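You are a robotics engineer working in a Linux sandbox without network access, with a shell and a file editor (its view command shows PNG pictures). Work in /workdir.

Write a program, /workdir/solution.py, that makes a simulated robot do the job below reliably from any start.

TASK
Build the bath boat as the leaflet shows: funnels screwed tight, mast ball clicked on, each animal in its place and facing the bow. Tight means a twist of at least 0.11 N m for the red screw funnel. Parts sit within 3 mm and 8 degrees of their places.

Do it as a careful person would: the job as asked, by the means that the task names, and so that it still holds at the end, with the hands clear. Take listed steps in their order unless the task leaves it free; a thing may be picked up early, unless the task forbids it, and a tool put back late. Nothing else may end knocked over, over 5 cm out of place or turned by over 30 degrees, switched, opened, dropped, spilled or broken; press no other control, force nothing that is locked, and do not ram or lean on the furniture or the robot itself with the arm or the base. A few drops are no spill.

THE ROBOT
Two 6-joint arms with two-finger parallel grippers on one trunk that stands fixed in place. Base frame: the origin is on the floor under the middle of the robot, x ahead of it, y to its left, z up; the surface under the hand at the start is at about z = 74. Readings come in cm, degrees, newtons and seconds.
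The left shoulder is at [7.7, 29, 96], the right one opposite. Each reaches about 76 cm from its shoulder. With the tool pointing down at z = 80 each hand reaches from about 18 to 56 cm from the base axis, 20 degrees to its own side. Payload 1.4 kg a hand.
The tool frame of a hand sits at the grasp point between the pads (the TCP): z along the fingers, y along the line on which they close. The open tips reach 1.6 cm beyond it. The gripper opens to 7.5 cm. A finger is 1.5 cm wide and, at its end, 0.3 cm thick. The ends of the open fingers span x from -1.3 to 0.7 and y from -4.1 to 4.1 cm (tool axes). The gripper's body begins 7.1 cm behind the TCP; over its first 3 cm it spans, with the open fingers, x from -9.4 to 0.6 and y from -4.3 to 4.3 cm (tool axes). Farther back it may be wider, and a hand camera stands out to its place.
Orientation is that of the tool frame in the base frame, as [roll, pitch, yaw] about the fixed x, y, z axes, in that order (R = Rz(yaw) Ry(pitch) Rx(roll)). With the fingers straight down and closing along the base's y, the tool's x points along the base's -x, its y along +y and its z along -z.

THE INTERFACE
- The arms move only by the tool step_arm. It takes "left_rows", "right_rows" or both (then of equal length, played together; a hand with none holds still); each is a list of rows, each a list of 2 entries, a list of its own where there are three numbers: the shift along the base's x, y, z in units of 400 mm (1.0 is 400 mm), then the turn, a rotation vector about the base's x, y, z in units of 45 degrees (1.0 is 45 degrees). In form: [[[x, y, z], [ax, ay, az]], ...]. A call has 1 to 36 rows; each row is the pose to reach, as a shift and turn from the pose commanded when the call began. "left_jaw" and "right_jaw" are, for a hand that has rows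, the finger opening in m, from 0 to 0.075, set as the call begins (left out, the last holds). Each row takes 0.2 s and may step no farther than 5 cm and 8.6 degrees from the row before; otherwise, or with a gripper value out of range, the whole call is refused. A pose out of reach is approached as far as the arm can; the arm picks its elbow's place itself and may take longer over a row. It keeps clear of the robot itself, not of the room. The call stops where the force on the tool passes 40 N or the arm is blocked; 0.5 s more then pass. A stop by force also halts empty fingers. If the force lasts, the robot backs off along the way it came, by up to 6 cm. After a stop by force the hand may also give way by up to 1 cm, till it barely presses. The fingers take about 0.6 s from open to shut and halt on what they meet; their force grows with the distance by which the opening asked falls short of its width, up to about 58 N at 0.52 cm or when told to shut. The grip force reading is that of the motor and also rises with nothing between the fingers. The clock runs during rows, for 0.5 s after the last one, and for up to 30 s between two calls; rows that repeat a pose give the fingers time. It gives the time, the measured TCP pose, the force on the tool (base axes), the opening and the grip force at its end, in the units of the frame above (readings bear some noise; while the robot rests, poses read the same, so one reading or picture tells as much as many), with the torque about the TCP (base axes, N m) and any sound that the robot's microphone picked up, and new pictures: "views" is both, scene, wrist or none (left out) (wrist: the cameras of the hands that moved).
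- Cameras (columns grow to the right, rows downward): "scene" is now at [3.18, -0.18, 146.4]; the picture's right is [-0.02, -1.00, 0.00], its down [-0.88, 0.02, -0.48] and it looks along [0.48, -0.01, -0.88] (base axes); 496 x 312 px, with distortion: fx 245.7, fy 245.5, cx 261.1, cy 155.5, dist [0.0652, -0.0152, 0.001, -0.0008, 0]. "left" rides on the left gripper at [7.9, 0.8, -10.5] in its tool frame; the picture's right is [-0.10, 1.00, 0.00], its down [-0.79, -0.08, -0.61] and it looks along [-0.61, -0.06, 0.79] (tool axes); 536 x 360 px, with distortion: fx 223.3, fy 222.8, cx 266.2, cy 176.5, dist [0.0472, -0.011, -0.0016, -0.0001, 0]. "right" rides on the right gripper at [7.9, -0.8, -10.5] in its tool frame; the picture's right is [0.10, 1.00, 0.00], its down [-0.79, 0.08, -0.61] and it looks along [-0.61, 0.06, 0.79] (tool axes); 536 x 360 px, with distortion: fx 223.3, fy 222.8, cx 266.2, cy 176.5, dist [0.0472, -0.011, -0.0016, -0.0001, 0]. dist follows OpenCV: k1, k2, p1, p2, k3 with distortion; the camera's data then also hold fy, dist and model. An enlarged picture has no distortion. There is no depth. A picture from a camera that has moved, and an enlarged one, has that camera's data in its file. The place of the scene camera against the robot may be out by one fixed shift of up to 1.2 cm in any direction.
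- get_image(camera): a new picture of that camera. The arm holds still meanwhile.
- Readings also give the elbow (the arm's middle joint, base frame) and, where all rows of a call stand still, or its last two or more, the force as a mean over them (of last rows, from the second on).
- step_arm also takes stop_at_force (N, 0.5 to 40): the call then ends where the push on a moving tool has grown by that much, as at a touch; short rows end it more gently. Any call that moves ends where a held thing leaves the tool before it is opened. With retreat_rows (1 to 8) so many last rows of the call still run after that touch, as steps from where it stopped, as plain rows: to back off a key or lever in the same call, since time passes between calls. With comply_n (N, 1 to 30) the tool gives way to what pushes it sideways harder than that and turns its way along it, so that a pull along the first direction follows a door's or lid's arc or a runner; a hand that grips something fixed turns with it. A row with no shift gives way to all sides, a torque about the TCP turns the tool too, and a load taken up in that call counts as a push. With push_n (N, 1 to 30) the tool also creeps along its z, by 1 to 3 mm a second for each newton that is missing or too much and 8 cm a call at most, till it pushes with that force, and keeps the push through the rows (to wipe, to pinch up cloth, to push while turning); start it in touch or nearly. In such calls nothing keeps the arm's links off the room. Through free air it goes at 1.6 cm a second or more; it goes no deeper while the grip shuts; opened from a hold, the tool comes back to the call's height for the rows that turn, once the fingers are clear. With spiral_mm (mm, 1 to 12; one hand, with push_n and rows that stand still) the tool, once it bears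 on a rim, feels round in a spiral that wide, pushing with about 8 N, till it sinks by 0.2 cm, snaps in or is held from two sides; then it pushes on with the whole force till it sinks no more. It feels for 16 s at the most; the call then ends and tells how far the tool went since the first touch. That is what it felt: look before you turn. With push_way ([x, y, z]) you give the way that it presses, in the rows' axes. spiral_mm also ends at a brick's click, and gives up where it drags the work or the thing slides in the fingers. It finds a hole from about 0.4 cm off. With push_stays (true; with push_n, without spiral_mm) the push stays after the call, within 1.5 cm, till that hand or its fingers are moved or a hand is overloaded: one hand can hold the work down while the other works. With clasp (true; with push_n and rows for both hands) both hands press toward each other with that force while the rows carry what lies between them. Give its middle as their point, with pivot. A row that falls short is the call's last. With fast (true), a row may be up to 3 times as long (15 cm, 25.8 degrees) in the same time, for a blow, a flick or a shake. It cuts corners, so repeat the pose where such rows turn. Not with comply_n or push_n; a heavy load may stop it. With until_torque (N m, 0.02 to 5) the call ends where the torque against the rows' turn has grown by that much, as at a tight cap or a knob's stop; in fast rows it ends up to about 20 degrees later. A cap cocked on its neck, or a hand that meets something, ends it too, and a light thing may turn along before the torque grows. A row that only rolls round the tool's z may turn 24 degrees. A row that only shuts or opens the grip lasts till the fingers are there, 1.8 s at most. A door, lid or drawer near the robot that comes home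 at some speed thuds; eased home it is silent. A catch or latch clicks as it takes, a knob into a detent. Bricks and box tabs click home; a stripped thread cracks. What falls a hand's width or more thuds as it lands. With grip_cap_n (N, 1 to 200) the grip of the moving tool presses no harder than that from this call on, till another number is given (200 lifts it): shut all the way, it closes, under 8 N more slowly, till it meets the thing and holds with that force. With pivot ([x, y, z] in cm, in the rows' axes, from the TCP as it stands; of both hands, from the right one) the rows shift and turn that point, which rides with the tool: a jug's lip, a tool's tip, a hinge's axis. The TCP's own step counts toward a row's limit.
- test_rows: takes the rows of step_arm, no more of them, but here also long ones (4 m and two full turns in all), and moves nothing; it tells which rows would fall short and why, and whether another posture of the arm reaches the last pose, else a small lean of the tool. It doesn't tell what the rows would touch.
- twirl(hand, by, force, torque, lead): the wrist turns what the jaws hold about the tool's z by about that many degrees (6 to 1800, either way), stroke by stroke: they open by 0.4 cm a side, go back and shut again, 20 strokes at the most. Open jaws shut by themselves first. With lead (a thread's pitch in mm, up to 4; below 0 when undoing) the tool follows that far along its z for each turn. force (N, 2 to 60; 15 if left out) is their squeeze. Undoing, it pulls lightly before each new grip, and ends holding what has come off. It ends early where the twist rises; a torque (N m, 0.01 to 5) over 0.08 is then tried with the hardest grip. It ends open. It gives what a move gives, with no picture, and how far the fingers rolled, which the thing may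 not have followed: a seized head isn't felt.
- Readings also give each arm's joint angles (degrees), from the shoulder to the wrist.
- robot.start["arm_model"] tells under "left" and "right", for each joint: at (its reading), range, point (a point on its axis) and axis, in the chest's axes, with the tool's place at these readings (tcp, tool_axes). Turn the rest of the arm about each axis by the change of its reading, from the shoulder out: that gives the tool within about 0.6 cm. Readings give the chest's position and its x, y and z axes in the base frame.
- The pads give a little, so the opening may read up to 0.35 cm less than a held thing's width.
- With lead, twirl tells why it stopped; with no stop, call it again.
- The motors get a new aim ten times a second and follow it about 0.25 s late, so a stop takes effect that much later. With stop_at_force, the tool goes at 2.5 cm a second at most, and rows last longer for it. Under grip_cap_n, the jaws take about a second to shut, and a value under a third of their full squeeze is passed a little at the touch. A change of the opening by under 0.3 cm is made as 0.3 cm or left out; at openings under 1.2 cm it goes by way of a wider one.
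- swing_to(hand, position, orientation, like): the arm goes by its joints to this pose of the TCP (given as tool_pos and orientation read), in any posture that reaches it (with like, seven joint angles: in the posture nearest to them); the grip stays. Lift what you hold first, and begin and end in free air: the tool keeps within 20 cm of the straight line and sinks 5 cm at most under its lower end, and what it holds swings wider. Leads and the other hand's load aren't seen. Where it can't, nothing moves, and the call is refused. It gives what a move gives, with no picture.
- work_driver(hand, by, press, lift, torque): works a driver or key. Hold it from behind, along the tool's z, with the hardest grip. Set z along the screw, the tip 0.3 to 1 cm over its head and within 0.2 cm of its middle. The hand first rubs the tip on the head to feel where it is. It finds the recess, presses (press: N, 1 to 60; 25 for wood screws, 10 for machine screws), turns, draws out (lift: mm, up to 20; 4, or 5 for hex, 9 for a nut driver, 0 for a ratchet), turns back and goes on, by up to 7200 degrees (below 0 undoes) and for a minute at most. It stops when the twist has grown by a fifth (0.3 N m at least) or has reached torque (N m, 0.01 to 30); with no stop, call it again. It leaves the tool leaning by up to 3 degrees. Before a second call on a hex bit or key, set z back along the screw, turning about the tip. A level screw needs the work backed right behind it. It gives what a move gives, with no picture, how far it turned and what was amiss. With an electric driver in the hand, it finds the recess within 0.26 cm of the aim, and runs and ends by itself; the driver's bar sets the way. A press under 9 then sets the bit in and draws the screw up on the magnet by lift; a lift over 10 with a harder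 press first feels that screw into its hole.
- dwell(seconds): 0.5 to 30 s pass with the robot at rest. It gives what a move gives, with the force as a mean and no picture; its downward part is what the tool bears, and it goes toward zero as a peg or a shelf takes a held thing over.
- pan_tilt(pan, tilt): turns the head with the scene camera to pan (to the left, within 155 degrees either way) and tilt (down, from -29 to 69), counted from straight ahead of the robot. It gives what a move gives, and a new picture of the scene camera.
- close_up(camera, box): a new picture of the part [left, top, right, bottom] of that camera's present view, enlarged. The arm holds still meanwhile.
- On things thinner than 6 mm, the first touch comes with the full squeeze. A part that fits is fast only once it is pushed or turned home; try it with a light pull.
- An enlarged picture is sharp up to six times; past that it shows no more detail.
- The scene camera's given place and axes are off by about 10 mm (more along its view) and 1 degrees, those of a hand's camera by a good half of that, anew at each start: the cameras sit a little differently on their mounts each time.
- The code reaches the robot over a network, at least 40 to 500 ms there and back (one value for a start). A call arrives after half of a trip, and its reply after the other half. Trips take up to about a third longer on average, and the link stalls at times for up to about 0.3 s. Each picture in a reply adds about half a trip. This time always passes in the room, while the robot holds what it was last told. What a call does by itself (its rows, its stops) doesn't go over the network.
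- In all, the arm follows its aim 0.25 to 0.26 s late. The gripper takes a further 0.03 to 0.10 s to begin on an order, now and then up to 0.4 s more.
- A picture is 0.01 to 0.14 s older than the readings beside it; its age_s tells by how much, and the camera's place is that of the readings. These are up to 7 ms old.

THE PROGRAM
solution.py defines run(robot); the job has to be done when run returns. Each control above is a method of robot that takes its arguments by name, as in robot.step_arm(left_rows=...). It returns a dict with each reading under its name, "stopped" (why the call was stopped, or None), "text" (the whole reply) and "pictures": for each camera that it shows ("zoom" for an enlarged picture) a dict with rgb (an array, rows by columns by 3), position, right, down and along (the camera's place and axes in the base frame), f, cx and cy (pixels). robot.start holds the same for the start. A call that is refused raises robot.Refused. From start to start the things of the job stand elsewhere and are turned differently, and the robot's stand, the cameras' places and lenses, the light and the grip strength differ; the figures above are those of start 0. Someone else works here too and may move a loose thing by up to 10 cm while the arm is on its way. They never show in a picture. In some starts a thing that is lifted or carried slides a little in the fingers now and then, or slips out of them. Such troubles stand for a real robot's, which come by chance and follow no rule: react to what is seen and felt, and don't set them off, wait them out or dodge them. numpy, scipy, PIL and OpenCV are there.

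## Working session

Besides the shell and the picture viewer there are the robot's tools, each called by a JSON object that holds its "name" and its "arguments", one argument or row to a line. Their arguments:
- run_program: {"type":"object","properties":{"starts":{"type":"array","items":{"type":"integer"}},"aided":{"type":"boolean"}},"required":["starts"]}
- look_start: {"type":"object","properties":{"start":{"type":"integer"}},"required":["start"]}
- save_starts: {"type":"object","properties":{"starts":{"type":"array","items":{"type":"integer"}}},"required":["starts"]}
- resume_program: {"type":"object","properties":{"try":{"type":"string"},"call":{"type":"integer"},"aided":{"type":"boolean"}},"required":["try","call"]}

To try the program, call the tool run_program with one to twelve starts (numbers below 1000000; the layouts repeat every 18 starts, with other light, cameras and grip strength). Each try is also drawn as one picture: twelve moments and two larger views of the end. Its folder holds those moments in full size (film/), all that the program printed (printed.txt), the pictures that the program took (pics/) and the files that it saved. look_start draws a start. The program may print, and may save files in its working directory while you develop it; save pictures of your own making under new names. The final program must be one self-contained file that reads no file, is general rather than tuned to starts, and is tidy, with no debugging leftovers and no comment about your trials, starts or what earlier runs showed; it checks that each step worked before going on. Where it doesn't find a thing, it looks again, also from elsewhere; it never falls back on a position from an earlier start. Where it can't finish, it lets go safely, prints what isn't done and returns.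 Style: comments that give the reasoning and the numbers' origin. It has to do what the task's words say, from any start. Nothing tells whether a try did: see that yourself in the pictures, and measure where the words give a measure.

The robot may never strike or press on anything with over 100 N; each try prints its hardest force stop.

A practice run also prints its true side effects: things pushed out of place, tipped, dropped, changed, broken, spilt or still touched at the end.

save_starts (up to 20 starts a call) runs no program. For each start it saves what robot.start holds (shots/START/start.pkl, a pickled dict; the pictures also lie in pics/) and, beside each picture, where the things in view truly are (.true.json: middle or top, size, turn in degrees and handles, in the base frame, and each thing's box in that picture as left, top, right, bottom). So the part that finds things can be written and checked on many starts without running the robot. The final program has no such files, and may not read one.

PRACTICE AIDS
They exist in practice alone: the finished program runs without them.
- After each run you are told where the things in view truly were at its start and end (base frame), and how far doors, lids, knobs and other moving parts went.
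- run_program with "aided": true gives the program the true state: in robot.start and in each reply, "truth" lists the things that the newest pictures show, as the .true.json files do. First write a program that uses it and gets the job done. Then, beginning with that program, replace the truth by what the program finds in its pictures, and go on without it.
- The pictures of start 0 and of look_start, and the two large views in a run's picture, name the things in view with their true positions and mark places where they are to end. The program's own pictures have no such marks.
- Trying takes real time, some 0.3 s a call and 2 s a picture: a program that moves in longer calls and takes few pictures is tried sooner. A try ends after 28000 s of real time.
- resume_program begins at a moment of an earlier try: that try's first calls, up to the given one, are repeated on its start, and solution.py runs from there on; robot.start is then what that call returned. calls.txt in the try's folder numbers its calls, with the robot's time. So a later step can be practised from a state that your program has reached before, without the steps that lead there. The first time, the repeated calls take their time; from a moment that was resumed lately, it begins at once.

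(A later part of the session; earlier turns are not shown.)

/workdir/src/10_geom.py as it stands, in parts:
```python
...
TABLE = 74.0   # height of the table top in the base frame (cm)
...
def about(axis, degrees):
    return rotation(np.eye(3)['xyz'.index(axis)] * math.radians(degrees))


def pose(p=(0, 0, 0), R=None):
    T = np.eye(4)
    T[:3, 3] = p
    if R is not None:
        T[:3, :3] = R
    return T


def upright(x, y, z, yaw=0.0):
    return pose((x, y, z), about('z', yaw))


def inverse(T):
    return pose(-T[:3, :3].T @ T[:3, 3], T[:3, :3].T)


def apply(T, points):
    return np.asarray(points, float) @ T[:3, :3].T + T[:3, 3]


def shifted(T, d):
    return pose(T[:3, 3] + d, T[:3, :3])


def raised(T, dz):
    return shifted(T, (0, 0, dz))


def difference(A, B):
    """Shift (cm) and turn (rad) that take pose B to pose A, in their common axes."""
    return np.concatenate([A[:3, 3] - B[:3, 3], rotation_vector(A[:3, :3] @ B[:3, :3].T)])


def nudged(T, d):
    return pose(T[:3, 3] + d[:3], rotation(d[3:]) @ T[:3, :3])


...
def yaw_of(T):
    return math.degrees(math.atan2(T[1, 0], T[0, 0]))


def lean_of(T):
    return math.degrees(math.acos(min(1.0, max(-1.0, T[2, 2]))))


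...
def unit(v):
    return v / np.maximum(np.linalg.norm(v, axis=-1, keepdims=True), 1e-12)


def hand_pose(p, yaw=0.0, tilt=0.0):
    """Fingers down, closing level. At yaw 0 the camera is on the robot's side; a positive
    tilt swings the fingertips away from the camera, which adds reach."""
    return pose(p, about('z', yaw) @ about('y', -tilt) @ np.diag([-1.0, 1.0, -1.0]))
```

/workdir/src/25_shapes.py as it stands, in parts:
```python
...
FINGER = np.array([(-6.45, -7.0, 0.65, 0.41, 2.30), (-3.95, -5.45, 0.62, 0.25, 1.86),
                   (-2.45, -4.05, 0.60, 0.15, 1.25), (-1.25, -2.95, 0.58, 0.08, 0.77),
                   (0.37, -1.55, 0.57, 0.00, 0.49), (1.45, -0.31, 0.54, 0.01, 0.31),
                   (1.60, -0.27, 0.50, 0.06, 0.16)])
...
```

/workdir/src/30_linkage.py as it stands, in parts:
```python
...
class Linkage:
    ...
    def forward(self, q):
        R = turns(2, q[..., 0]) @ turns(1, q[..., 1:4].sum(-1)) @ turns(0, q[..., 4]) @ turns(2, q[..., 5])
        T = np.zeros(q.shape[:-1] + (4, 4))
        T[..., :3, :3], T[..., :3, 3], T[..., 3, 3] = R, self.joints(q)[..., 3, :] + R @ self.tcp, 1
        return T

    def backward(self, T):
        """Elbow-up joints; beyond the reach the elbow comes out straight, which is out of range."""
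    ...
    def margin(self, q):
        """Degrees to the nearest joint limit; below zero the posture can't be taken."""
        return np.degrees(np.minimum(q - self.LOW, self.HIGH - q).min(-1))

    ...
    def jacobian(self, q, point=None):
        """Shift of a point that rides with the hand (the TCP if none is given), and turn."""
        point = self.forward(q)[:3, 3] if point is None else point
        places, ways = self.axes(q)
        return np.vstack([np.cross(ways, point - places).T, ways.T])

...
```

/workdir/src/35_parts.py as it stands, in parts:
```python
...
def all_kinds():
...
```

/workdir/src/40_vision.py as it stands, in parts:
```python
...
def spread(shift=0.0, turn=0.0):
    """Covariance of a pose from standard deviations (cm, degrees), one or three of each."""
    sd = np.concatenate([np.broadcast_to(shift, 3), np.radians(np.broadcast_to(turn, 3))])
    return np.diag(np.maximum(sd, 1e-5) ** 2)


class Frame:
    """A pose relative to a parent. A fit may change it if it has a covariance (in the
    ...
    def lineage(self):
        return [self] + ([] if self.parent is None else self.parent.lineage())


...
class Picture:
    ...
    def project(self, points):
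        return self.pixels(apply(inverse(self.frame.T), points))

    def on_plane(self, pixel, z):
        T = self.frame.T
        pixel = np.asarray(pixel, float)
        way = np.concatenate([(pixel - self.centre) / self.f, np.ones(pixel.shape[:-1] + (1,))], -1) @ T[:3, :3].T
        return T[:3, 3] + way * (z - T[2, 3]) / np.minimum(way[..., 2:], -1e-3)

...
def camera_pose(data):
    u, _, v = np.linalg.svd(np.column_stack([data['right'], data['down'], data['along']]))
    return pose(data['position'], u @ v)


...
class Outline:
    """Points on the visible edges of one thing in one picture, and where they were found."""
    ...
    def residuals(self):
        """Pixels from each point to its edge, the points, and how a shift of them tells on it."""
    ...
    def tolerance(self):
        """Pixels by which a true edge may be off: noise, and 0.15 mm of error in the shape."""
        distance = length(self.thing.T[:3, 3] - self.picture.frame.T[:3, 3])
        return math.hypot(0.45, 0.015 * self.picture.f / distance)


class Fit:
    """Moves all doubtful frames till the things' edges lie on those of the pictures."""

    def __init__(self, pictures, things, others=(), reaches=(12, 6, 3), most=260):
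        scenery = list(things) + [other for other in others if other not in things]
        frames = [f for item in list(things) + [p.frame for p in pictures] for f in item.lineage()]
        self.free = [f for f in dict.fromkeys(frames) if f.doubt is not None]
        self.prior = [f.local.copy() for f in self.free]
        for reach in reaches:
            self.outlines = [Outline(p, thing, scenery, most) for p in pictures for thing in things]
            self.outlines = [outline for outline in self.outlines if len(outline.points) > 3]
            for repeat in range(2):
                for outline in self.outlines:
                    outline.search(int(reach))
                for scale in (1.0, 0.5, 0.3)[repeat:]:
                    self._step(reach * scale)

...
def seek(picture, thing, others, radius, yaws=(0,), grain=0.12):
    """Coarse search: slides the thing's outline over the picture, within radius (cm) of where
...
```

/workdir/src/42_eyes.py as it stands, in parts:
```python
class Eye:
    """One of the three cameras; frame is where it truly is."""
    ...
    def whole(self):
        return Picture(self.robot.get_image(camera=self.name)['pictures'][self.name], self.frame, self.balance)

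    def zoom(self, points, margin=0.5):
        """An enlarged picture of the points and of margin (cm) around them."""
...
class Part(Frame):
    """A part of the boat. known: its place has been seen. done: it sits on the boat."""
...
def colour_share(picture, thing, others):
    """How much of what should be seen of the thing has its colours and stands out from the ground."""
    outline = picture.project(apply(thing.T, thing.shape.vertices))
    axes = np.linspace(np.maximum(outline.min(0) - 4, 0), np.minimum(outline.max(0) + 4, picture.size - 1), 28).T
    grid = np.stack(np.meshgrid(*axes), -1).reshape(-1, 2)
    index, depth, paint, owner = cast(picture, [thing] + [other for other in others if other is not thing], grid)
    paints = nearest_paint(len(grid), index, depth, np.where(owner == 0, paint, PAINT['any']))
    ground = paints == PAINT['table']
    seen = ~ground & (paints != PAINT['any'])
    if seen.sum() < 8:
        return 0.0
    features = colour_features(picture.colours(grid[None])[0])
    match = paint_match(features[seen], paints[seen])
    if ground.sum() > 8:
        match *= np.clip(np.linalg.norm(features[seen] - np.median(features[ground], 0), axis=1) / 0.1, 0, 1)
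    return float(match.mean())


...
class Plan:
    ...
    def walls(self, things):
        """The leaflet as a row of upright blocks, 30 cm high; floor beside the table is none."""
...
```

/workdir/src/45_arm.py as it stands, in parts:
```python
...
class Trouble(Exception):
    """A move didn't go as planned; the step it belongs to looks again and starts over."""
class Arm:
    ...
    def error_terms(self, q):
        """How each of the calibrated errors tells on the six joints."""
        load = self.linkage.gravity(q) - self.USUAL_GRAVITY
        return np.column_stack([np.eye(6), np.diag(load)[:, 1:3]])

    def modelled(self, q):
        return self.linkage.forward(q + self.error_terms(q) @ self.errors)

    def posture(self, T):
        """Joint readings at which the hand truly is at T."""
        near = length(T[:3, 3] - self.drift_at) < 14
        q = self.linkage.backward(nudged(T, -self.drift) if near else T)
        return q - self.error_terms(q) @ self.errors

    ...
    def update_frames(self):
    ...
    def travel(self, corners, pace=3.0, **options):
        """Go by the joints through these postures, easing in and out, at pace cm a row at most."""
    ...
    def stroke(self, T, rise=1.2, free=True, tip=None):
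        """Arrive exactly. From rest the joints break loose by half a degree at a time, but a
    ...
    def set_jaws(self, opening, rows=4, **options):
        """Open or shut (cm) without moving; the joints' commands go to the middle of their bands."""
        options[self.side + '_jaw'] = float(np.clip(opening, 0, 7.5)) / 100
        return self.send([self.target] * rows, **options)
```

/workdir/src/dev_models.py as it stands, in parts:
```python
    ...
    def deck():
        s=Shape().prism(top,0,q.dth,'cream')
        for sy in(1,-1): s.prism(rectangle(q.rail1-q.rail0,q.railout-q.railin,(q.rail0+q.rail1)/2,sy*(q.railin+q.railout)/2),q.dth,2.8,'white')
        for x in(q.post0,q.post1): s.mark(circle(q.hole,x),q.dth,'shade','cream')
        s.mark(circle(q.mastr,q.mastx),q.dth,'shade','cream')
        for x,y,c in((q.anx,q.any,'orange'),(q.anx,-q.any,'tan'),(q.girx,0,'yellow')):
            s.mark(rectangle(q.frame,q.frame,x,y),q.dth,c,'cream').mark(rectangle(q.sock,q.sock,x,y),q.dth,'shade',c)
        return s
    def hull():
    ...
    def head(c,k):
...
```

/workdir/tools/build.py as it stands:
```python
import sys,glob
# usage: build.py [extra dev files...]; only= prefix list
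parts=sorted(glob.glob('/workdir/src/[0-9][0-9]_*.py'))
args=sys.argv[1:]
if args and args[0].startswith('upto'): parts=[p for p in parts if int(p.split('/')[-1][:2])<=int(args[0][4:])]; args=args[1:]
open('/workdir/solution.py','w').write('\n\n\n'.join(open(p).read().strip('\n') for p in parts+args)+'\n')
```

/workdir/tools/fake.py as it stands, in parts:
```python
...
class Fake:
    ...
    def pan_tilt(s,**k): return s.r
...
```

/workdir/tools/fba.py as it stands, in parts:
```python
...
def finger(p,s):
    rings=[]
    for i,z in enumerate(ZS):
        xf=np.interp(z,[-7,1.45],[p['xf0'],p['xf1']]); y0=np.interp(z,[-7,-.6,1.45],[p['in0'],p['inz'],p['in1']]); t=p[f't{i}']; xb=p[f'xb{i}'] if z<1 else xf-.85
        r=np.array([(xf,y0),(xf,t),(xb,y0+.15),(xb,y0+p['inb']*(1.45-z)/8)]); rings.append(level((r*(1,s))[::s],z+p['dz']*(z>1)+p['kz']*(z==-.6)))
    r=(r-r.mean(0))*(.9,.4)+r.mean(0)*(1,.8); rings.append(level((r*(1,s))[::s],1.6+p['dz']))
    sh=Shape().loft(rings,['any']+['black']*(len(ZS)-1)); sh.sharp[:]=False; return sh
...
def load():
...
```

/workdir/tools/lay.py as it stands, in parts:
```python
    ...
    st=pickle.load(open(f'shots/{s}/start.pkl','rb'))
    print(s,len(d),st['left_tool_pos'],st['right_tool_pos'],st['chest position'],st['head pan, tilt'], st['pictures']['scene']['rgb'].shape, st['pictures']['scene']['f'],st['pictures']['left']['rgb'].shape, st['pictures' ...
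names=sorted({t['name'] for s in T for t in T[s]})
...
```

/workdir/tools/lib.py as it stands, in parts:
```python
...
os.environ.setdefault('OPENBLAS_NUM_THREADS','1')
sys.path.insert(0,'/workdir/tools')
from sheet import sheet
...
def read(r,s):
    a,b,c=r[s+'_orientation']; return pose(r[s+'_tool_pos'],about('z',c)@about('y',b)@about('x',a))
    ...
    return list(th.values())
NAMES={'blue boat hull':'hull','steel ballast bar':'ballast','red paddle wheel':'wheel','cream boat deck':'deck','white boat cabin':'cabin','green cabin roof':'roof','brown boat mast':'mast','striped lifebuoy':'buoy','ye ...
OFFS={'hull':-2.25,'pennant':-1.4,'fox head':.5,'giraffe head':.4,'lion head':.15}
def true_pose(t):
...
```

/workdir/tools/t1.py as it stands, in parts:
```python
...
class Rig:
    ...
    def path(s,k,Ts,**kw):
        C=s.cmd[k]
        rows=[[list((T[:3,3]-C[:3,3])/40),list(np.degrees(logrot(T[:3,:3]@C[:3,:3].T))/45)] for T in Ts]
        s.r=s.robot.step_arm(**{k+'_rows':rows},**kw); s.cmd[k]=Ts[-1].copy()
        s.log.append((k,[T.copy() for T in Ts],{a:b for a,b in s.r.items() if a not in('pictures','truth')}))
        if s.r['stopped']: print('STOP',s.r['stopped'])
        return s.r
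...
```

```bash
cd /workdir; sed -i 's|np.median(features\[ground\], 0), axis=1) / 0.1, 0, 1)|np.median(features[ground], 0), axis=1) / 0.15, 0, 1)|' src/42_eyes.py
cat > src/50_room.py <<'E'
# --------------------------------------------------------------------------
# Keeping clear. The arm is a set of spheres. Everything else is a set of columns that rise
# from the table, so a pose that is clear can also be left straight upward.
# A column is a row of x, y, cos and sin of its yaw, top, half length, half width, corner radius.
# --------------------------------------------------------------------------

# The robot's own crossbar and the feet of its arms.
ROBOT_COLUMNS = np.array([(4, 0, 1, 0, 92, 9.5, 38, 0), (6, 30, 1, 0, 103, 5.5, 5.5, 5.5),
                          (6, -30, 1, 0, 103, 5.5, 5.5, 5.5)], np.float32)


def hand_spheres():
    """Rows of x, y, z, radius and finger (1, -1, or 0 for the rest), with the fingers shut.
    The body's and the camera's spheres are half a centimetre oversize."""
    rows = []
    for z, count in ((1.42, 2), (0.9, 3), (0.3, 3), (-0.5, 3), (-1.4, 4), (-2.5, 4), (-3.9, 4), (-5.6, 4)):
        back, front, inner, outer = [np.interp(z, FINGER[:, 0], column) for column in FINGER.T[1:]]
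        thick = max((outer - inner) / 2, 0.16)
        for x, r in zip(np.linspace(front - thick, back + 0.2, count), np.linspace(thick, 0.2, count)):
            rows += [(x, side * (inner + r), z, r, side) for side in (1, -1)]
    rows += [(x, y, -8.7, 2.0, 0) for x in (-7.9, -5.5, -3.2, -0.9) for y in (-3.2, -1.1, 1.1, 3.2)]
    rows += [(-4.4, 0, z, r, 0) for z, r in ((-13, 3.9), (-18, 4.5), (-24, 5))]
    rows += [(x, 0, z, 1.5, 0) for x, z in ((1, -12.7), (3.3, -12.2), (5.6, -11.7))]
    rows += [(8.2, y, -11.2, 2.4, 0) for y in (0.6, -0.6)]
    return np.array(rows, np.float32)


HAND = hand_spheres()


def part_columns(part):
    T = part.T
    if lean_of(T) > 15:
        points = part.points()
        middle = (points.min(0) + points.max(0)) / 2
        r = np.linalg.norm(points[:, :2] - middle[:2], axis=1).max()
        return np.array([(middle[0], middle[1], 1, 0, points[:, 2].max(), r, r, r)], np.float32)
    blocks = part.kind.blocks
    tops = apply(T, blocks[:, [0, 1, 3]])
    return np.column_stack([tops[:, :2], np.tile(unit(T[:2, 0]), (len(blocks), 1)), tops[:, 2],
                            blocks[:, 4:]]).astype(np.float32)


def arm_spheres(arm, q, opening, load=None):
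    """Middles (postures x spheres x 3) and radii of the hand, the forearm and a held part."""
    local, radii = HAND[:, :3] + np.zeros((len(q), 1, 3), np.float32), HAND[:, 3]
    local[..., 1] += np.reshape(opening, (-1, 1)) * HAND[:, 4] / 2
    if load is not None:
        points = apply(load.local, load.kind.points)
        local = np.concatenate([local, np.broadcast_to(points, (len(q),) + points.shape)], 1)
        radii = np.concatenate([radii, np.full(len(points), 0.2 + load.kind.radius / 30)])
    true = q + arm.errors[:6]
    T, joints = arm.linkage.forward(true), arm.linkage.joints(true)
    forearm = joints[:, 2:3] + np.array([0.25, 0.5, 0.75])[:, None] * (joints[:, 1:2] - joints[:, 2:3])
    middles = np.concatenate([local @ T[:, :3, :3].transpose(0, 2, 1) + T[:, None, :3, 3], forearm], 1)
    return middles.astype(np.float32), np.concatenate([radii, [5, 5, 5]]).astype(np.float32)


def arm_columns(arm):
    """The other arm as an obstacle."""
    middles, radii = arm_spheres(arm, arm.q[None], arm.opening)
    large = radii > 1.4
    r = radii[large] + 1
    columns = np.column_stack([middles[0, large, :2], r * 0 + 1, r * 0, middles[0, large, 2] + r, r, r, r])
    return np.vstack([columns, (*arm.hand.T[:2, 3], 1, 0, arm.hand.T[2, 3] + 3, 4, 4, 4)]).astype(np.float32)


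def clearance(middles, radii, columns, horizon=3.0):
    """For each posture the least distance (cm) to a column, up to the horizon."""
    least = np.full(len(middles), horizon, np.float32)
    low, high = (middles - radii[:, None]).min(0), (middles + radii[:, None]).max(0)
    for x, y, c, s, top, long, wide, corner in columns:
        extent = math.hypot(long, wide) + horizon
        near = np.flatnonzero((low[:, 0] < x + extent) & (high[:, 0] > x - extent) & (low[:, 1] < y + extent)
                              & (high[:, 1] > y - extent) & (low[:, 2] < top + horizon))
        if len(near):
            dx, dy, dz = (middles[:, near] - np.float32([x, y, top])).transpose(2, 0, 1)
            u, v = np.abs(c * dx + s * dy) - (long - corner), np.abs(c * dy - s * dx) - (wide - corner)
            side = np.hypot(np.maximum(u, 0), np.maximum(v, 0)) + np.minimum(np.maximum(u, v), 0) - corner
            d = np.hypot(np.maximum(side, 0), np.maximum(dz, 0)) + np.minimum(np.maximum(side, dz), 0)
            least = np.minimum(least, (d - radii[near]).min(1))
    return least


def over_table(middles, radii):
    return (middles[..., 2] - radii).min(1) - TABLE


def lifted(arm, q, rise):
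    """The posture that much higher; at the edge of the reach it draws in as it rises."""
    linkage = arm.linkage
    return q if rise < 0.1 else np.clip(linkage.backward(raised(linkage.forward(q), rise)), linkage.LOW, linkage.HIGH)


def route(arm, goal, columns, wanted=2.5):
    """Corners of a way to the goal: up, across by the joints, and down. The lowest way that
    keeps the wanted distance (cm) is taken."""
    ends = np.array([arm.target, goal])
    heights = arm.linkage.forward(ends)[:, 2, 3]

    def room(a, b, n):
        middles, radii = arm_spheres(arm, np.linspace(a, b, n), arm.opening, arm.held)
        return np.minimum(clearance(middles, radii, columns, wanted + 1), over_table(middles, radii))

    at_ends = np.minimum(room(*ends, 2), wanted / 2)
    ways = []
    for rise in (0, 2, 4, 7, 10, 14, 18, 23):
        up = [lifted(arm, q, min(heights.max() + rise - z, 25)) for q, z in zip(ends, heights)]
        spare = min(room(*up, 40).min() - wanted,
                    *(room(q, top, 6).min() - least + 0.3 for q, top, least in zip(ends, up, at_ends)))
        ways.append((spare, up + [goal]))
        if spare >= 0:
            break
    spare, corners = max(ways, key=lambda way: way[0])
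    if spare < 0.4 - wanted:
        raise Trouble(f'the {arm.side} arm has no clear way')
    return corners
E
cat > src/55_bench.py <<'E'
# --------------------------------------------------------------------------
# The workplace: arms, cameras and parts, and how they are measured against each other
# --------------------------------------------------------------------------

PLAY = np.radians([0.18, 0.12, 0.12, 0.15, 0.2, 0.2])   # of each joint, left over after calibration


class Bench:
    def __init__(self, robot):
        self.robot = robot
        self.arms = [Arm(robot, 'left'), Arm(robot, 'right')]
        for arm in self.arms:
            arm.eye = Eye(robot, arm.side, arm.camera, robot.start['pictures'][arm.side])
        self.kinds = all_kinds()
        self.parts = [Part(name, self.kinds[name]) for name in list(self.kinds) + ['funnel', 'buoy']]
        self.hull, self.deck = self.parts[:2]
        self.walls = np.zeros((0, 8), np.float32)
        self.head = self.plan = None

    def other(self, arm):
        return self.arms[arm is self.arms[0]]

    def arm_things(self):
        return [thing for arm in self.arms for thing in [arm.hand, arm.forearm] + arm.fingers]

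    def scenery(self):
        return self.arm_things() + [part for part in self.parts if part.known]

    def columns(self, arm, without=(), other_arm=True):
        """Everything that is in this arm's way."""
        parts = [part for part in self.parts if part.known and part is not arm.held and part not in without]
        return np.vstack([ROBOT_COLUMNS, self.walls] + [part_columns(part) for part in parts]
                         + ([arm_columns(self.other(arm))] if other_arm else []))

    def go(self, arm, q, wanted=2.5):
        if np.abs(q - arm.target).max() > 1e-3:
            arm.travel(route(arm, q, self.columns(arm), wanted), 2.2 if arm.held else 3.2)

    def park(self, arm):
        """Beside the table's near corner, where the arm hides nothing."""
        self.go(arm, arm.linkage.backward(hand_pose((22, 46 * arm.sign, 98), 45 * arm.sign, 15)))

    def hand_doubt(self, arm, scale=1.0):
        J = arm.linkage.jacobian(arm.q) * PLAY
        return scale ** 2 * (J @ J.T + spread(0.03, 0.05))

    def survey(self):
        """Look over the table with the head's camera for all parts whose places aren't known."""
        self.plan = survey(self.head, self.parts, self.arm_things())

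    # ---- calibration ----

    def set_up(self):
        """The hands are centimetres from where they are read, and the cameras sit askew. All of
        that is measured first, with the deck and the hull as landmarks."""
        for arm in self.arms:
            self.park(arm)
        data = self.robot.pan_tilt(pan=0, tilt=55)['pictures']['scene']
        self.head = Eye(self.robot, 'scene', Frame(camera_pose(data)), data)
        self.survey()
        if not (self.hull.known and self.deck.known):
            raise Trouble("the hull or the deck isn't to be seen")
        self.walls = self.plan.walls(self.scenery())
        sightings = []
        for arm in self.arms:
            for number, q in enumerate(self.viewpoints(arm)):
                self.go(arm, q, 4)
                arm.stroke(arm.modelled(q))
                if number == 0:
                    self.find_mount(arm)
                sightings += self.sight_landmarks(arm, first=not any(s[0] is arm for s in sightings))
                self.adjust(sightings)
            self.park(arm)
        if min(sum(s[0] is arm for s in sightings) for arm in self.arms) < 3:
            raise Trouble("a hand's camera didn't recognise the deck")
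        self.align_head()

    def viewpoints(self, arm, count=6):
        """Postures, as unlike as may be, with the deck or the hull in the part of the picture
        that the fingers leave free."""
        random = np.random.default_rng(0)
        columns = self.columns(arm)
        found = []
        for number in range(1500):
            landmark = self.deck if number % 3 else self.hull
            camera = hand_pose((0, 0, 0), arm.sign * random.uniform(-140, 50), random.uniform(-5, 45)) \
                @ pose(R=about('x', random.uniform(-15, 15))) @ arm.nominal_mount
            sight = camera[:3, :3] @ unit(np.array([0, -0.27, 1]))
            camera[:3, 3] = apply(landmark.T, landmark.kind.middle) - sight * random.uniform(22, 30)
            q = arm.linkage.backward(camera @ inverse(arm.nominal_mount))
            if arm.linkage.margin(q) > 6 and q[2] > 0.45 and sight[2] < -0.7:
                found.append((q, landmark is self.deck))
        q = np.array([entry[0] for entry in found])
        middles, radii = arm_spheres(arm, q, 7.5)
        clear = (clearance(middles, radii, columns, 6) > 5) & (over_table(middles, radii) > 9)
        of_deck = np.array([entry[1] for entry in found])[clear]
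        q = q[clear]
        weights = np.array([2, 2, 1.5, 0.7, 0.7, 0.5])
        chosen = [q[of_deck][np.argmin(np.abs(q[of_deck] - np.median(q[of_deck], 0)) @ weights)]]
        while len(chosen) < count:
            chosen.append(q[np.argmax(np.min([np.linalg.norm((q - c) * weights, axis=1) for c in chosen], 0))])
        return chosen[:1] + sorted(chosen[1:], key=lambda posture: posture[5])

    def find_mount(self, arm):
        """Where the camera sits on the hand, from the outlines of the hand's own fingers."""
        views = []
        for opening in (2.0, 7.5):
            arm.set_jaws(opening, 5)
            fingers = [Frame(finger.local, shape=finger.shape) for finger in arm.fingers]
            views.append((arm.eye.whole(), arm.eye.zoom([apply(arm.hand.T, (-1, y, 0)) for y in (-5, 5)]), fingers))
        body = Frame(np.eye(4), shape=arm.hand.shape)
        mount = Frame(arm.nominal_mount)
        for whole, close, _ in views:
            whole.frame = close.frame = mount
        best = None
        for start in (0, -0.6, 0.6):   # along the fingers the fit has false minima
            mount.local, mount.doubt = shifted(arm.nominal_mount, (0, 0, start)), spread(0.6, 0.01)
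            Fit([], [], reaches=(24, 18, 12, 8, 5), groups=[([whole], fingers, [body]) for whole, _, fingers in views])
            mount.doubt = spread(0.3, 0.3)
            fit = Fit([], [], reaches=(6, 4, 3), groups=[(view[:2], view[2], [body]) for view in views])
            support = np.mean([fit.support(finger)[0] for view in views for finger in view[2]])
            trace('mount', arm, fit, mount, support)
            if best is None or support > best[0]:
                best = support, mount.local
        arm.camera.local = best[1]

    def sight_landmarks(self, arm, first):
        """The deck's and the hull's poses in the hand's axes, with their doubts."""
        picture, scenery = arm.eye.whole(), self.scenery()
        if first:
            truth = self.deck.local
            results = seek(picture, self.deck, scenery, 6, range(-12, 13, 3), 0.25)
            if not results:
                return []
            arm.hand.local = truth @ inverse(results[0][1]) @ arm.hand.local
        arm.hand.doubt = spread(1, 4) if first else self.hand_doubt(arm, 4)
        landmarks = [self.deck, self.hull]
        Fit([picture], landmarks[:1] if first else landmarks, scenery, (24, 16, 10, 6) if first else (14, 8))
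        arm.hand.doubt = None
        seen = []
        for landmark in landmarks:
            probe = Frame(landmark.T, doubt=spread(1, 3), shape=landmark.shape)
            fit = Fit([picture], [probe], [thing for thing in scenery if thing is not landmark], (8, 4, 3), 400)
            support, count = fit.support(probe)
            trace('landmark', arm, fit, landmark, support, count)
            if support > 0.55 and count > 120:
                seen.append((landmark, inverse(arm.hand.T) @ probe.T, fit.doubt(probe) * 2 + spread(0.01, 0.03)))
        return [(arm, arm.q, seen)] if seen else []

    def adjust(self, sightings):
        """Least squares for both arms' errors and the places of the two landmarks."""
        landmarks, flat = [self.deck, self.hull], [0, 1, 5]
        if not hasattr(self, 'first_seen'):
            self.first_seen = [landmark.local for landmark in landmarks]
        usual = np.radians([0] * 6 + [-0.1, -0.25])
        prior = np.concatenate([np.radians([3] * 6 + [0.08, 0.08])] * 2 + [(1.5, 1.5, 0.02)] * 2)
        for _ in range(4):
            now = np.concatenate([arm.errors - usual for arm in self.arms]
                                 + [difference(a.local, b)[flat] for a, b in zip(landmarks, self.first_seen)])
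            H, g, misses = np.diag(prior ** -2.0), -now / prior ** 2, []
            for arm, q, seen in sightings:
                hand, n = arm.modelled(q), 6 * len(seen)
                r, J, G, C = np.zeros(n), np.zeros((n, 22)), np.zeros((n, 6)), np.zeros((n, n))
                for k, (landmark, relative, doubt) in enumerate(seen):
                    rows, T = slice(6 * k, 6 * k + 6), hand @ relative
                    r[rows], C[rows, rows] = difference(landmark.T, T), doubt
                    G[rows] = arm.linkage.jacobian(q + arm.errors[:6], T[:3, 3])
                    J[rows, 16 + 3 * landmarks.index(landmark):][:, :3] = -np.eye(6)[:, flat]
                J[:, 8 * self.arms.index(arm):][:, :8] = G @ arm.error_terms(q)
                W = np.linalg.inv(C + (G * PLAY) @ (G * PLAY).T)
                misses.append(r @ W @ r / n)
                W /= 1 + misses[-1] / 4   # a bad sighting counts less
                H, g = H + J.T @ W @ J, g + J.T @ W @ r
            step = np.linalg.solve(H, g)
            for k in range(2):
                self.arms[k].errors = self.arms[k].errors + step[8 * k:8 * k + 8]
                landmarks[k].local = nudged(landmarks[k].local, np.eye(6)[:, flat] @ step[16 + 3 * k:19 + 3 * k])
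        for arm in self.arms:
            arm.update_frames()
        trace('adjust', self, misses)

    def align_head(self):
        """Fit the head's camera to the landmarks, and put the other parts where it then sees them."""
        camera, landmarks = self.head.frame, [self.deck, self.hull]
        loose = [part for part in self.parts if part.known and part not in landmarks]
        pixels = [self.head.lens.project(part.T[:3, 3]) for part in loose]
        before = camera.local
        camera.local = self.deck.local @ inverse(self.first_seen[0]) @ camera.local
        picture = self.head.zoom(np.vstack([part.points() for part in landmarks]), 2)
        camera.doubt = spread(1, 1)
        fit = Fit([picture], landmarks, self.scenery(), (12, 6, 3, 3), 500)
        camera.doubt = None
        for part, pixel in zip(loose, pixels):
            part.local = pose(self.head.lens.on_plane(pixel, TABLE), part.local[:3, :3])
        self.walls[:, :2] += (self.deck.local - self.first_seen[0])[:2, 3]
        trace('head', self, fit, before)
E
python - <<'E'
p='/workdir/src/40_vision.py'; s=open(p).read()
a=s.index("    def __init__(self, pictures, things, others=()"); b=s.index("            for repeat in range(2):")
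s=s[:a]+'''    def __init__(self, pictures, things, others=(), reaches=(12, 6, 3), most=260, groups=()):
        """others only hide things. groups are further (pictures, things, others)."""
        pairs = [(picture, thing, list(dict.fromkeys([*things, *others])))
                 for pictures, things, others in [(pictures, things, others), *groups]
                 for picture in pictures for thing in things]
        frames = [frame for picture, thing, _ in pairs for frame in thing.lineage() + picture.frame.lineage()]
        self.free = [frame for frame in dict.fromkeys(frames) if frame.doubt is not None]
        self.prior = [frame.local.copy() for frame in self.free]
        for reach in reaches:
            self.outlines = [Outline(*pair, most) for pair in pairs]
            self.outlines = [outline for outline in self.outlines if len(outline.points) > 3]
'''+s[b:]
open(p,'w').write(s)
E
cat > src/dev.py <<'E'
# ---- development hooks (not part of the final program) ----
import sys, os, pickle, json, time
sys.path.insert(0,'/workdir/tools')
np.set_printoptions(precision=2,suppress=True,linewidth=200)
DEV=json.load(open('/workdir/dev.json')) if os.path.exists('/workdir/dev.json') else {}
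class Counted:
    def __init__(s,robot): s.robot=robot; s.start=robot.start; s.n=0; s.last=robot.start; s.t=0
    def __getattr__(s,name):
        if name.startswith('__'): raise AttributeError(name)
        f=getattr(s.robot,name)
        if not callable(f) or isinstance(f,type): return f
        def call(**k):
            r=f(**k); s.n+=1; s.t=r.get('t',s.t)
            if 'left_tool_pos' in r: s.last=r
            text=r.get('text','')
            for line in text.split('\n'):
                if any(w in line.lower() for w in('sound','heard','click','thud','crack','reach')): log('  REPLY',line[:200])
            if r.get('stopped'): log('  STOPPED',r['stopped'])
            return r
        return call
ROBOT=[None]; LOG=[None]
def log(*a): print('%4d %4.0f'%(ROBOT[0].n,ROBOT[0].t),*a,file=LOG[0],flush=True)
def overlay(fit,name):
    ims=[]
    for pic in dict.fromkeys(o.picture for o in fit.outlines):
        im=(255*(np.clip(pic.rgb,0,255)/255)**.7).astype(np.uint8)
        for o in fit.outlines:
            if o.picture is not pic: continue
            px=pic.project(apply(o.thing.T,o.points)); ok=(abs(o.residuals()[0])<2.5*o.tolerance())&(o.weight>.2)
            for (u,v),k in zip(px+.5,ok): u,v=int(u),int(v); im[max(v-1,0):max(v+1,0),max(u-1,0):max(u+1,0)]=(0,255,0) if k else (255,0,255)
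        ims.append(np.pad(im,((0,max(0,360-im.shape[0])),(0,0),(0,0))))
    os.makedirs('fits',exist_ok=True)
    if ims: cv2.imwrite('fits/%04d_%s.jpg'%(ROBOT[0].n,name.replace(' ','_')),np.hstack(ims)[...,::-1],[1,92])
def P(T): return '%s y%.1f l%.1f'%(T[:3,3],yaw_of(T),lean_of(T))
def D(d): return '%s %s'%(d[:3],np.degrees(d[3:]).round(1))
def trace(what,*a):
    if what=='survey':
        c,parts,plan=a; log('survey','; '.join('%s %.2f'%(p.name,m) for p in parts for m,n,T in c if T is p.local and m<.7),'MISSING',[p.name for p in parts if not p.known])
    elif what=='mount': arm,fit,m,s=a; log('mount',arm.side,D(difference(m.local,arm.nominal_mount)),'%.2f'%s); overlay(fit,'mount%.2f'%s)
    elif what=='landmark': arm,fit,l,s,c=a; log('landmark',arm.side,l.name,'%.2f %d'%(s,c)); overlay(fit,l.name)
    elif what=='adjust': b,m=a; log('adjust',np.array(m).round(1),*[np.degrees(x.errors) for x in b.arms],P(b.deck.T))
    elif what=='head': b,fit,T=a; log('head',D(difference(b.head.frame.T,T)),'%.2f %.2f'%(fit.support(b.deck)[0],fit.support(b.hull)[0])); overlay(fit,'head'); check(b)
    else:
        out=[]
        for x in a:
            if isinstance(x,Fit): overlay(x,what)
            elif isinstance(x,Part): out.append(x.name)
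            elif isinstance(x,Arm): out.append(x.side)
            elif isinstance(x,np.ndarray) and x.shape==(4,4): out.append(P(x))
            elif isinstance(x,np.ndarray) and x.shape==(6,): out.append(D(x))
            elif isinstance(x,(float,np.floating)): out.append('%.2f'%x)
            else: out.append(str(x))
        log(what,*out)
def check(b):
    n=int(os.getcwd().split('start')[-1].split('_')[0])
    if n>17: return
    NAMES={'blue boat hull':'hull','steel ballast bar':'ballast','red paddle wheel':'wheel','cream boat deck':'deck','white boat cabin':'cabin','green cabin roof':'roof','brown boat mast':'mast','striped lifebuoy':'buoy','yellow pennant':'pennant','red screw funnel':'funnel','red mast ball':'ball'}
    OFFS={'hull':-2.25,'pennant':-1.35,'fox head':.5,'giraffe head':.4,'lion head':.15}; out=[]
    for t in json.load(open(f'/workdir/shots/{n}/pics/000_scene.true.json'))['things']:
        k=NAMES.get(t['name'],t['name']); T=upright(*t['centre'][:2],74,t['yaw'])@pose((-OFFS.get(k,0),0,0))
        e=sorted([p.T[:2,3]-T[:2,3] for p in b.parts if p.name==k and p.known],key=length)
        if e: out.append('%s %s'%(k,(e[0]*10).round().astype(int)))
    log('check mm',' '.join(out))
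_run=run
def run(robot):
    ROBOT[0]=Counted(robot); LOG[0]=open('log.txt','w'); t=time.time()
    try: _run(ROBOT[0])
    except Exception:
        import traceback; log(traceback.format_exc()); print(traceback.format_exc()[-600:])
    log('end, real %.0f s'%(time.time()-t))
E
cat > src/x_setup.py <<'E'
def run(robot):
    Bench(robot).set_up()
E
python tools/build.py src/x_setup.py src/dev.py; python -c "import solution"
```

```text
(no output)
```

{"name": "run_program", "arguments": {
  "starts": [0,5]
}}

```text
start 0: the program ran to its end; ended at 139 s after 85 calls; force stops 0; side effects: none; picture: runs/011_start0/film.png
truly, at the start (base frame, cm): blue boat hull middle [51.8, -2.7, 80.1], turned -97.0 degrees; steel ballast bar middle [49.9, 30.5, 74.8], turned -75.0 degrees; red paddle wheel middle [24.3, 23.5, 76.1], turned 135.0 degrees; cream boat deck middle [28.9, -2.5, 75.4], turned 102.0 degrees; white boat cabin middle [48.1, 40.9, 76.0], turned 56.0 degrees; green cabin roof middle [36.1, 32.1, 74.5], turned -123.0 degrees; brown boat mast middle [43.3, -48.2, 80.3], turned -65.0 degrees; striped lifebuoy middle [33.2, -48.1, 74.6], turned 124.0 degrees; striped lifebuoy middle [39.0, -42.7, 74.6], turned 176.0 degrees; yellow pennant middle [49.4, -34.1, 75.5], turned -26.0 degrees; giraffe body middle [49.1, -25.3, 77.4], turned -117.0 degrees; giraffe head middle [23.9, -24.6, 75.8], turned -31.0 degrees; lion body middle [33.7, -29.8, 76.3], turned -132.0 degrees; lion head middle [22.2, -31.6, 75.8], turned -106.0 degrees; fox body middle [45.3, -41.5, 76.3], turned -164.0 degrees; fox head middle [66.9, -38.8, 75.7], turned 4.0 degrees
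truly, at the end (base frame, cm): blue boat hull middle [51.8, -2.7, 80.1], turned -97.0 degrees; steel ballast bar middle [49.9, 30.5, 74.8], turned -75.0 degrees; red paddle wheel middle [24.3, 23.5, 76.1], turned 135.0 degrees; cream boat deck middle [28.9, -2.5, 75.4], turned 102.0 degrees; white boat cabin middle [48.1, 40.9, 76.0], turned 56.0 degrees; green cabin roof middle [36.1, 32.1, 74.5], turned -123.0 degrees; brown boat mast middle [43.3, -48.2, 80.3], turned -65.0 degrees; striped lifebuoy middle [33.2, -48.1, 74.6], turned 124.0 degrees; striped lifebuoy middle [39.0, -42.7, 74.6], turned 176.0 degrees; yellow pennant middle [49.4, -34.1, 75.5], turned -26.0 degrees; giraffe body middle [49.1, -25.3, 77.4], turned -117.0 degrees; giraffe head middle [23.9, -24.6, 75.8], turned -31.0 degrees; lion body middle [33.7, -29.8, 76.3], turned -132.0 degrees; lion head middle [22.2, -31.6, 75.8], turned -106.0 degrees; fox body middle [45.3, -41.5, 76.3], turned -164.0 degrees; fox head middle [66.9, -38.8, 75.7], turned 4.0 degrees

start 5: the program ran to its end; ended at 136 s after 95 calls; force stops 0; side effects: none; picture: runs/011_start5/film.png
truly, at the start (base frame, cm): blue boat hull middle [52.9, 5.1, 80.1], turned -91.0 degrees; steel ballast bar middle [35.3, 24.9, 74.8], turned 69.0 degrees; red paddle wheel middle [36.4, 34.7, 76.1], turned -117.0 degrees; cream boat deck middle [38.0, 5.0, 75.4], turned -87.0 degrees; white boat cabin middle [64.3, 19.5, 76.0], turned 102.0 degrees; green cabin roof middle [57.2, 32.1, 74.5], turned 80.0 degrees; brown boat mast middle [32.5, -23.5, 80.3], turned -77.0 degrees; striped lifebuoy middle [59.0, -29.3, 74.6], turned -159.0 degrees; striped lifebuoy middle [56.8, -18.2, 74.6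], turned 106.0 degrees; yellow pennant middle [39.6, -36.6, 75.5], turned 158.0 degrees; giraffe body middle [66.6, 2.9, 77.4], turned 78.0 degrees; giraffe head middle [63.8, -19.8, 75.8], turned -74.0 degrees; lion body middle [48.5, -31.5, 76.3], turned -162.0 degrees; lion head middle [70.1, -3.8, 75.8], turned 159.0 degrees; fox body middle [37.5, -12.9, 76.3], turned -115.0 degrees; fox head middle [39.2, -18.8, 75.7], turned 162.0 degrees
truly, at the end (base frame, cm): blue boat hull middle [52.9, 5.1, 80.1], turned -91.0 degrees; steel ballast bar middle [35.3, 24.9, 74.8], turned 69.0 degrees; red paddle wheel middle [36.4, 34.7, 76.1], turned -117.0 degrees; cream boat deck middle [38.0, 5.0, 75.4], turned -87.0 degrees; white boat cabin middle [64.3, 19.5, 76.0], turned 102.0 degrees; green cabin roof middle [57.2, 32.1, 74.5], turned 80.0 degrees; brown boat mast middle [32.5, -23.5, 80.3], turned -77.0 degrees; striped lifebuoy middle [59.0, -29.3, 74.6], turned -159.0 degrees; striped lifebuoy middle [56.8, -18.2, 74.6], turned 106.0 degrees; yellow pennant middle [39.6, -36.6, 75.5], turned 158.0 degrees; giraffe body middle [66.6, 2.9, 77.4], turned 78.0 degrees; giraffe head middle [63.8, -19.8, 75.8], turned -74.0 degrees; lion body middle [48.5, -31.5, 76.3], turned -162.0 degrees; lion head middle [70.1, -3.8, 75.8], turned 159.0 degrees; fox body middle [37.5, -12.9, 76.3], turned -115.0 degrees; fox head middle [39.2, -18.8, 75.7], turned 162.0 degrees
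```

```bash
cd /workdir; cat runs/011_start0/log.txt; tail -12 runs/011_start5/log.txt
```

```text
   7    9 survey  MISSING ['wheel', 'ballast', 'cabin', 'roof', 'funnel', 'mast', 'buoy', 'pennant', 'ball', 'fox body', 'fox head', 'lion body', 'lion head', 'giraffe body', 'giraffe head', 'funnel', 'buoy']
  33    9 survey wheel 0.48; cabin 0.59; roof 0.65; buoy 0.65; lion head 0.55; buoy 0.61 MISSING []
  41   40 mount left [ 0.06 -0.23 -0.51] [ 0.2 -0.2 -0.2] 0.91
  41   40 mount left [ 0.06 -0.23 -0.51] [ 0.2 -0.2 -0.1] 0.91
  41   40 mount left [ 0.06 -0.23 -0.51] [ 0.2 -0.2 -0.2] 0.91
  42   40 landmark left deck 0.88 500
  42   40 landmark left hull 0.79 214
  42   40 adjust [0.] [ 1.04 -0.4   0.5  -0.38 -3.6   4.62 -0.1  -0.25] [ 0.    0.    0.    0.    0.    0.   -0.1  -0.25] [29.65 -0.95 74.  ] y101.7 l0.0
  45   50 landmark left deck 0.88 604
  45   50 landmark left hull 0.81 198
  45   50 adjust [0.2 0.2] [-0.02 -0.16  0.17 -0.41 -4.08  3.15 -0.06 -0.25] [ 0.    0.    0.    0.    0.    0.   -0.1  -0.25] [29.33 -1.49 74.  ] y102.1 l0.0
  48   55 landmark left deck 0.89 552
  48   55 landmark left hull 0.84 183
  48   55 adjust [0.3 0.2 0.3] [ 0.07  0.12 -0.38 -0.12 -4.22  3.32 -0.03 -0.24] [ 0.    0.    0.    0.    0.    0.   -0.1  -0.25] [29.51 -1.57 74.  ] y102.0 l0.0
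  51   63 landmark left deck 0.93 108
  51   63 landmark left hull 0.78 286
  51   63 adjust [0.2 0.1 0.4 0.3] [-0.27 -0.06 -0.14 -0.13 -4.16  2.85  0.   -0.24] [ 0.    0.    0.    0.    0.    0.   -0.1  -0.25] [29.26 -1.65 74.  ] y102.2 l0.0
  54   70 landmark left deck 0.83 461
  54   70 landmark left hull 0.82 248
  54   70 adjust [0.2 0.1 0.5 0.3 0.3] [-0.43 -0.04 -0.16 -0.15 -4.1   2.66 -0.   -0.24] [ 0.    0.    0.    0.    0.    0.   -0.1  -0.25] [29.15 -1.76 74.  ] y102.3 l0.0
  57   76 landmark left deck 0.87 558
  57   76 landmark left hull 0.82 107
  57   76 adjust [0.1 0.1 0.7 0.3 0.3 0.7] [-0.29 -0.19  0.05 -0.29 -4.04  2.82 -0.   -0.23] [ 0.    0.    0.    0.    0.    0.   -0.1  -0.25] [29.18 -1.66 74.  ] y102.2 l0.0
  67   99 mount right [-0.4  -0.27  0.56] [-0.   0.3 -0.1] 0.91
  67   99 mount right [-0.4  -0.27  0.56] [-0.   0.3 -0.1] 0.91
  67   99 mount right [-0.4  -0.27  0.56] [-0.   0.3 -0.1] 0.91
  68   99 landmark right deck 0.83 645
  68   99 landmark right hull 0.75 157
  68   99 adjust [0.1 0.1 0.7 0.3 0.3 0.7 0.1] [ 0.35 -0.09 -0.09 -0.25 -4.04  2.81 -0.01 -0.23] [ 1.53 -0.8   0.62 -3.53 -0.89  6.48 -0.1  -0.25] [29.56 -1.44 74.  ] y102.8 l0.0
  71  107 landmark right deck 0.67 378
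  71  107 landmark right hull 0.88 280
  71  107 adjust [0.1 0.2 0.7 0.3 0.3 0.6 0.2 0.2] [ 0.97 -0.15 -0.01 -0.27 -4.03  2.93 -0.   -0.23] [ 1.56  0.41 -0.95 -2.74 -0.95  5.97  0.04 -0.24] [29.87 -1.15 74.  ] y103.3 l0.0
  74  113 landmark right deck 0.91 593
  74  113 landmark right hull 0.32 22
  74  113 adjust [0.1 0.2 0.7 0.3 0.3 0.7 0.2 0.4 0.5] [ 0.95 -0.06 -0.13 -0.23 -4.03  2.88 -0.01 -0.23] [ 1.49  0.36 -0.93 -2.86 -0.96  5.83  0.04 -0.23] [29.89 -1.19 74.  ] y103.4 l0.0
  77  119 landmark right deck 0.88 612
  77  119 landmark right hull 0.79 237
  77  119 adjust [0.1 0.2 0.7 0.3 0.3 0.6 0.1 0.5 0.5 0.2] [ 0.88 -0.09 -0.09 -0.25 -4.03  2.88 -0.01 -0.23] [ 1.44  0.1  -0.5  -3.1  -1.03  5.88  0.04 -0.22] [29.85 -1.21 74.  ] y103.3 l0.0
  80  127 landmark right deck 0.77 134
  80  127 landmark right hull 0.86 280
  80  127 adjust [0.1 0.2 0.7 0.3 0.3 0.6 0.1 0.5 0.5 0.2 0.2] [ 0.88 -0.09 -0.08 -0.25 -4.02  2.89 -0.01 -0.23] [ 1.49  0.11 -0.52 -3.09 -0.98  5.93  0.03 -0.23] [29.84 -1.21 74.  ] y103.3 l0.0
  83  132 landmark right deck 0.82 475
  83  132 landmark right hull 0.84 171
  83  132 adjust [0.1 0.2 0.7 0.3 0.3 0.6 0.1 0.5 0.5 0.2 0.1 0.2] [ 0.89 -0.11 -0.05 -0.26 -4.02  2.91 -0.   -0.23] [ 1.56  0.15 -0.57 -3.06 -0.89  6.    0.03 -0.23] [29.84 -1.2  74.  ] y103.3 l0.0
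  85  138 head [ 0.35 -0.8  -0.34] [-0.8  0.3  1.5] 0.91 0.91
  85  138 check mm hull [11 20] ballast [ 2 20] wheel [ 4 14] deck [ 9 13] cabin [ 0 19] roof [ 2 18] mast [21 16] buoy [21 15] buoy [20 16] pennant [18 19] giraffe body [16 17] giraffe head [15 11] lion body [18 13] lion head [17 11] fox body [20 17] fox head [18 24]
  85  138 end, real 91 s
  87  119 landmark right deck 0.92 689
  87  119 landmark right hull 0.87 153
  87  119 adjust [0.2 0.5 0.2 0.1 0.1 0.3 0.1 0.2 0.3 0.4] [ 1.63  0.19 -0.04  0.59  0.61 -2.8   0.02 -0.23] [ 1.5  -0.57  0.77 -2.82  1.03 -2.05  0.06 -0.25] [38.28  5.45 74.  ] y-85.4 l0.0
  90  124 landmark right deck 0.88 573
  90  124 landmark right hull 0.80 115
  90  124 adjust [0.2 0.5 0.2 0.2 0.2 0.3 0.1 0.2 0.3 0.3 0.2] [ 1.66  0.18 -0.03  0.59  0.62 -2.78  0.02 -0.23] [ 1.53 -0.53  0.71 -2.81  1.04 -2.06  0.07 -0.25] [38.29  5.47 74.  ] y-85.4 l0.0
  93  130 landmark right deck 0.79 522
  93  130 landmark right hull 0.82 251
  93  130 adjust [0.2 0.5 0.2 0.1 0.1 0.3 0.1 0.3 0.3 0.2 0.2 0.5] [ 1.69  0.22 -0.08  0.61  0.61 -2.81  0.02 -0.23] [ 1.55 -0.41  0.57 -2.72  1.1  -2.1   0.06 -0.25] [38.32  5.48 74.  ] y-85.3 l0.0
  95  136 head [ 0.66 -0.38  0.62] [-0.9 -0.   1.7] 0.96 0.93
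  95  136 check mm hull [4 7] ballast [-1  5] wheel [-3  5] deck [3 5] cabin [-1  9] roof [-3  9] mast [10  2] buoy [9 9] buoy [8 8] pennant [11  5] giraffe body [ 3 10] giraffe head [ 7 10] lion body [12  6] lion head [ 4 11] fox body [7 4] fox head [9 4]
  95  136 end, real 91 s
```

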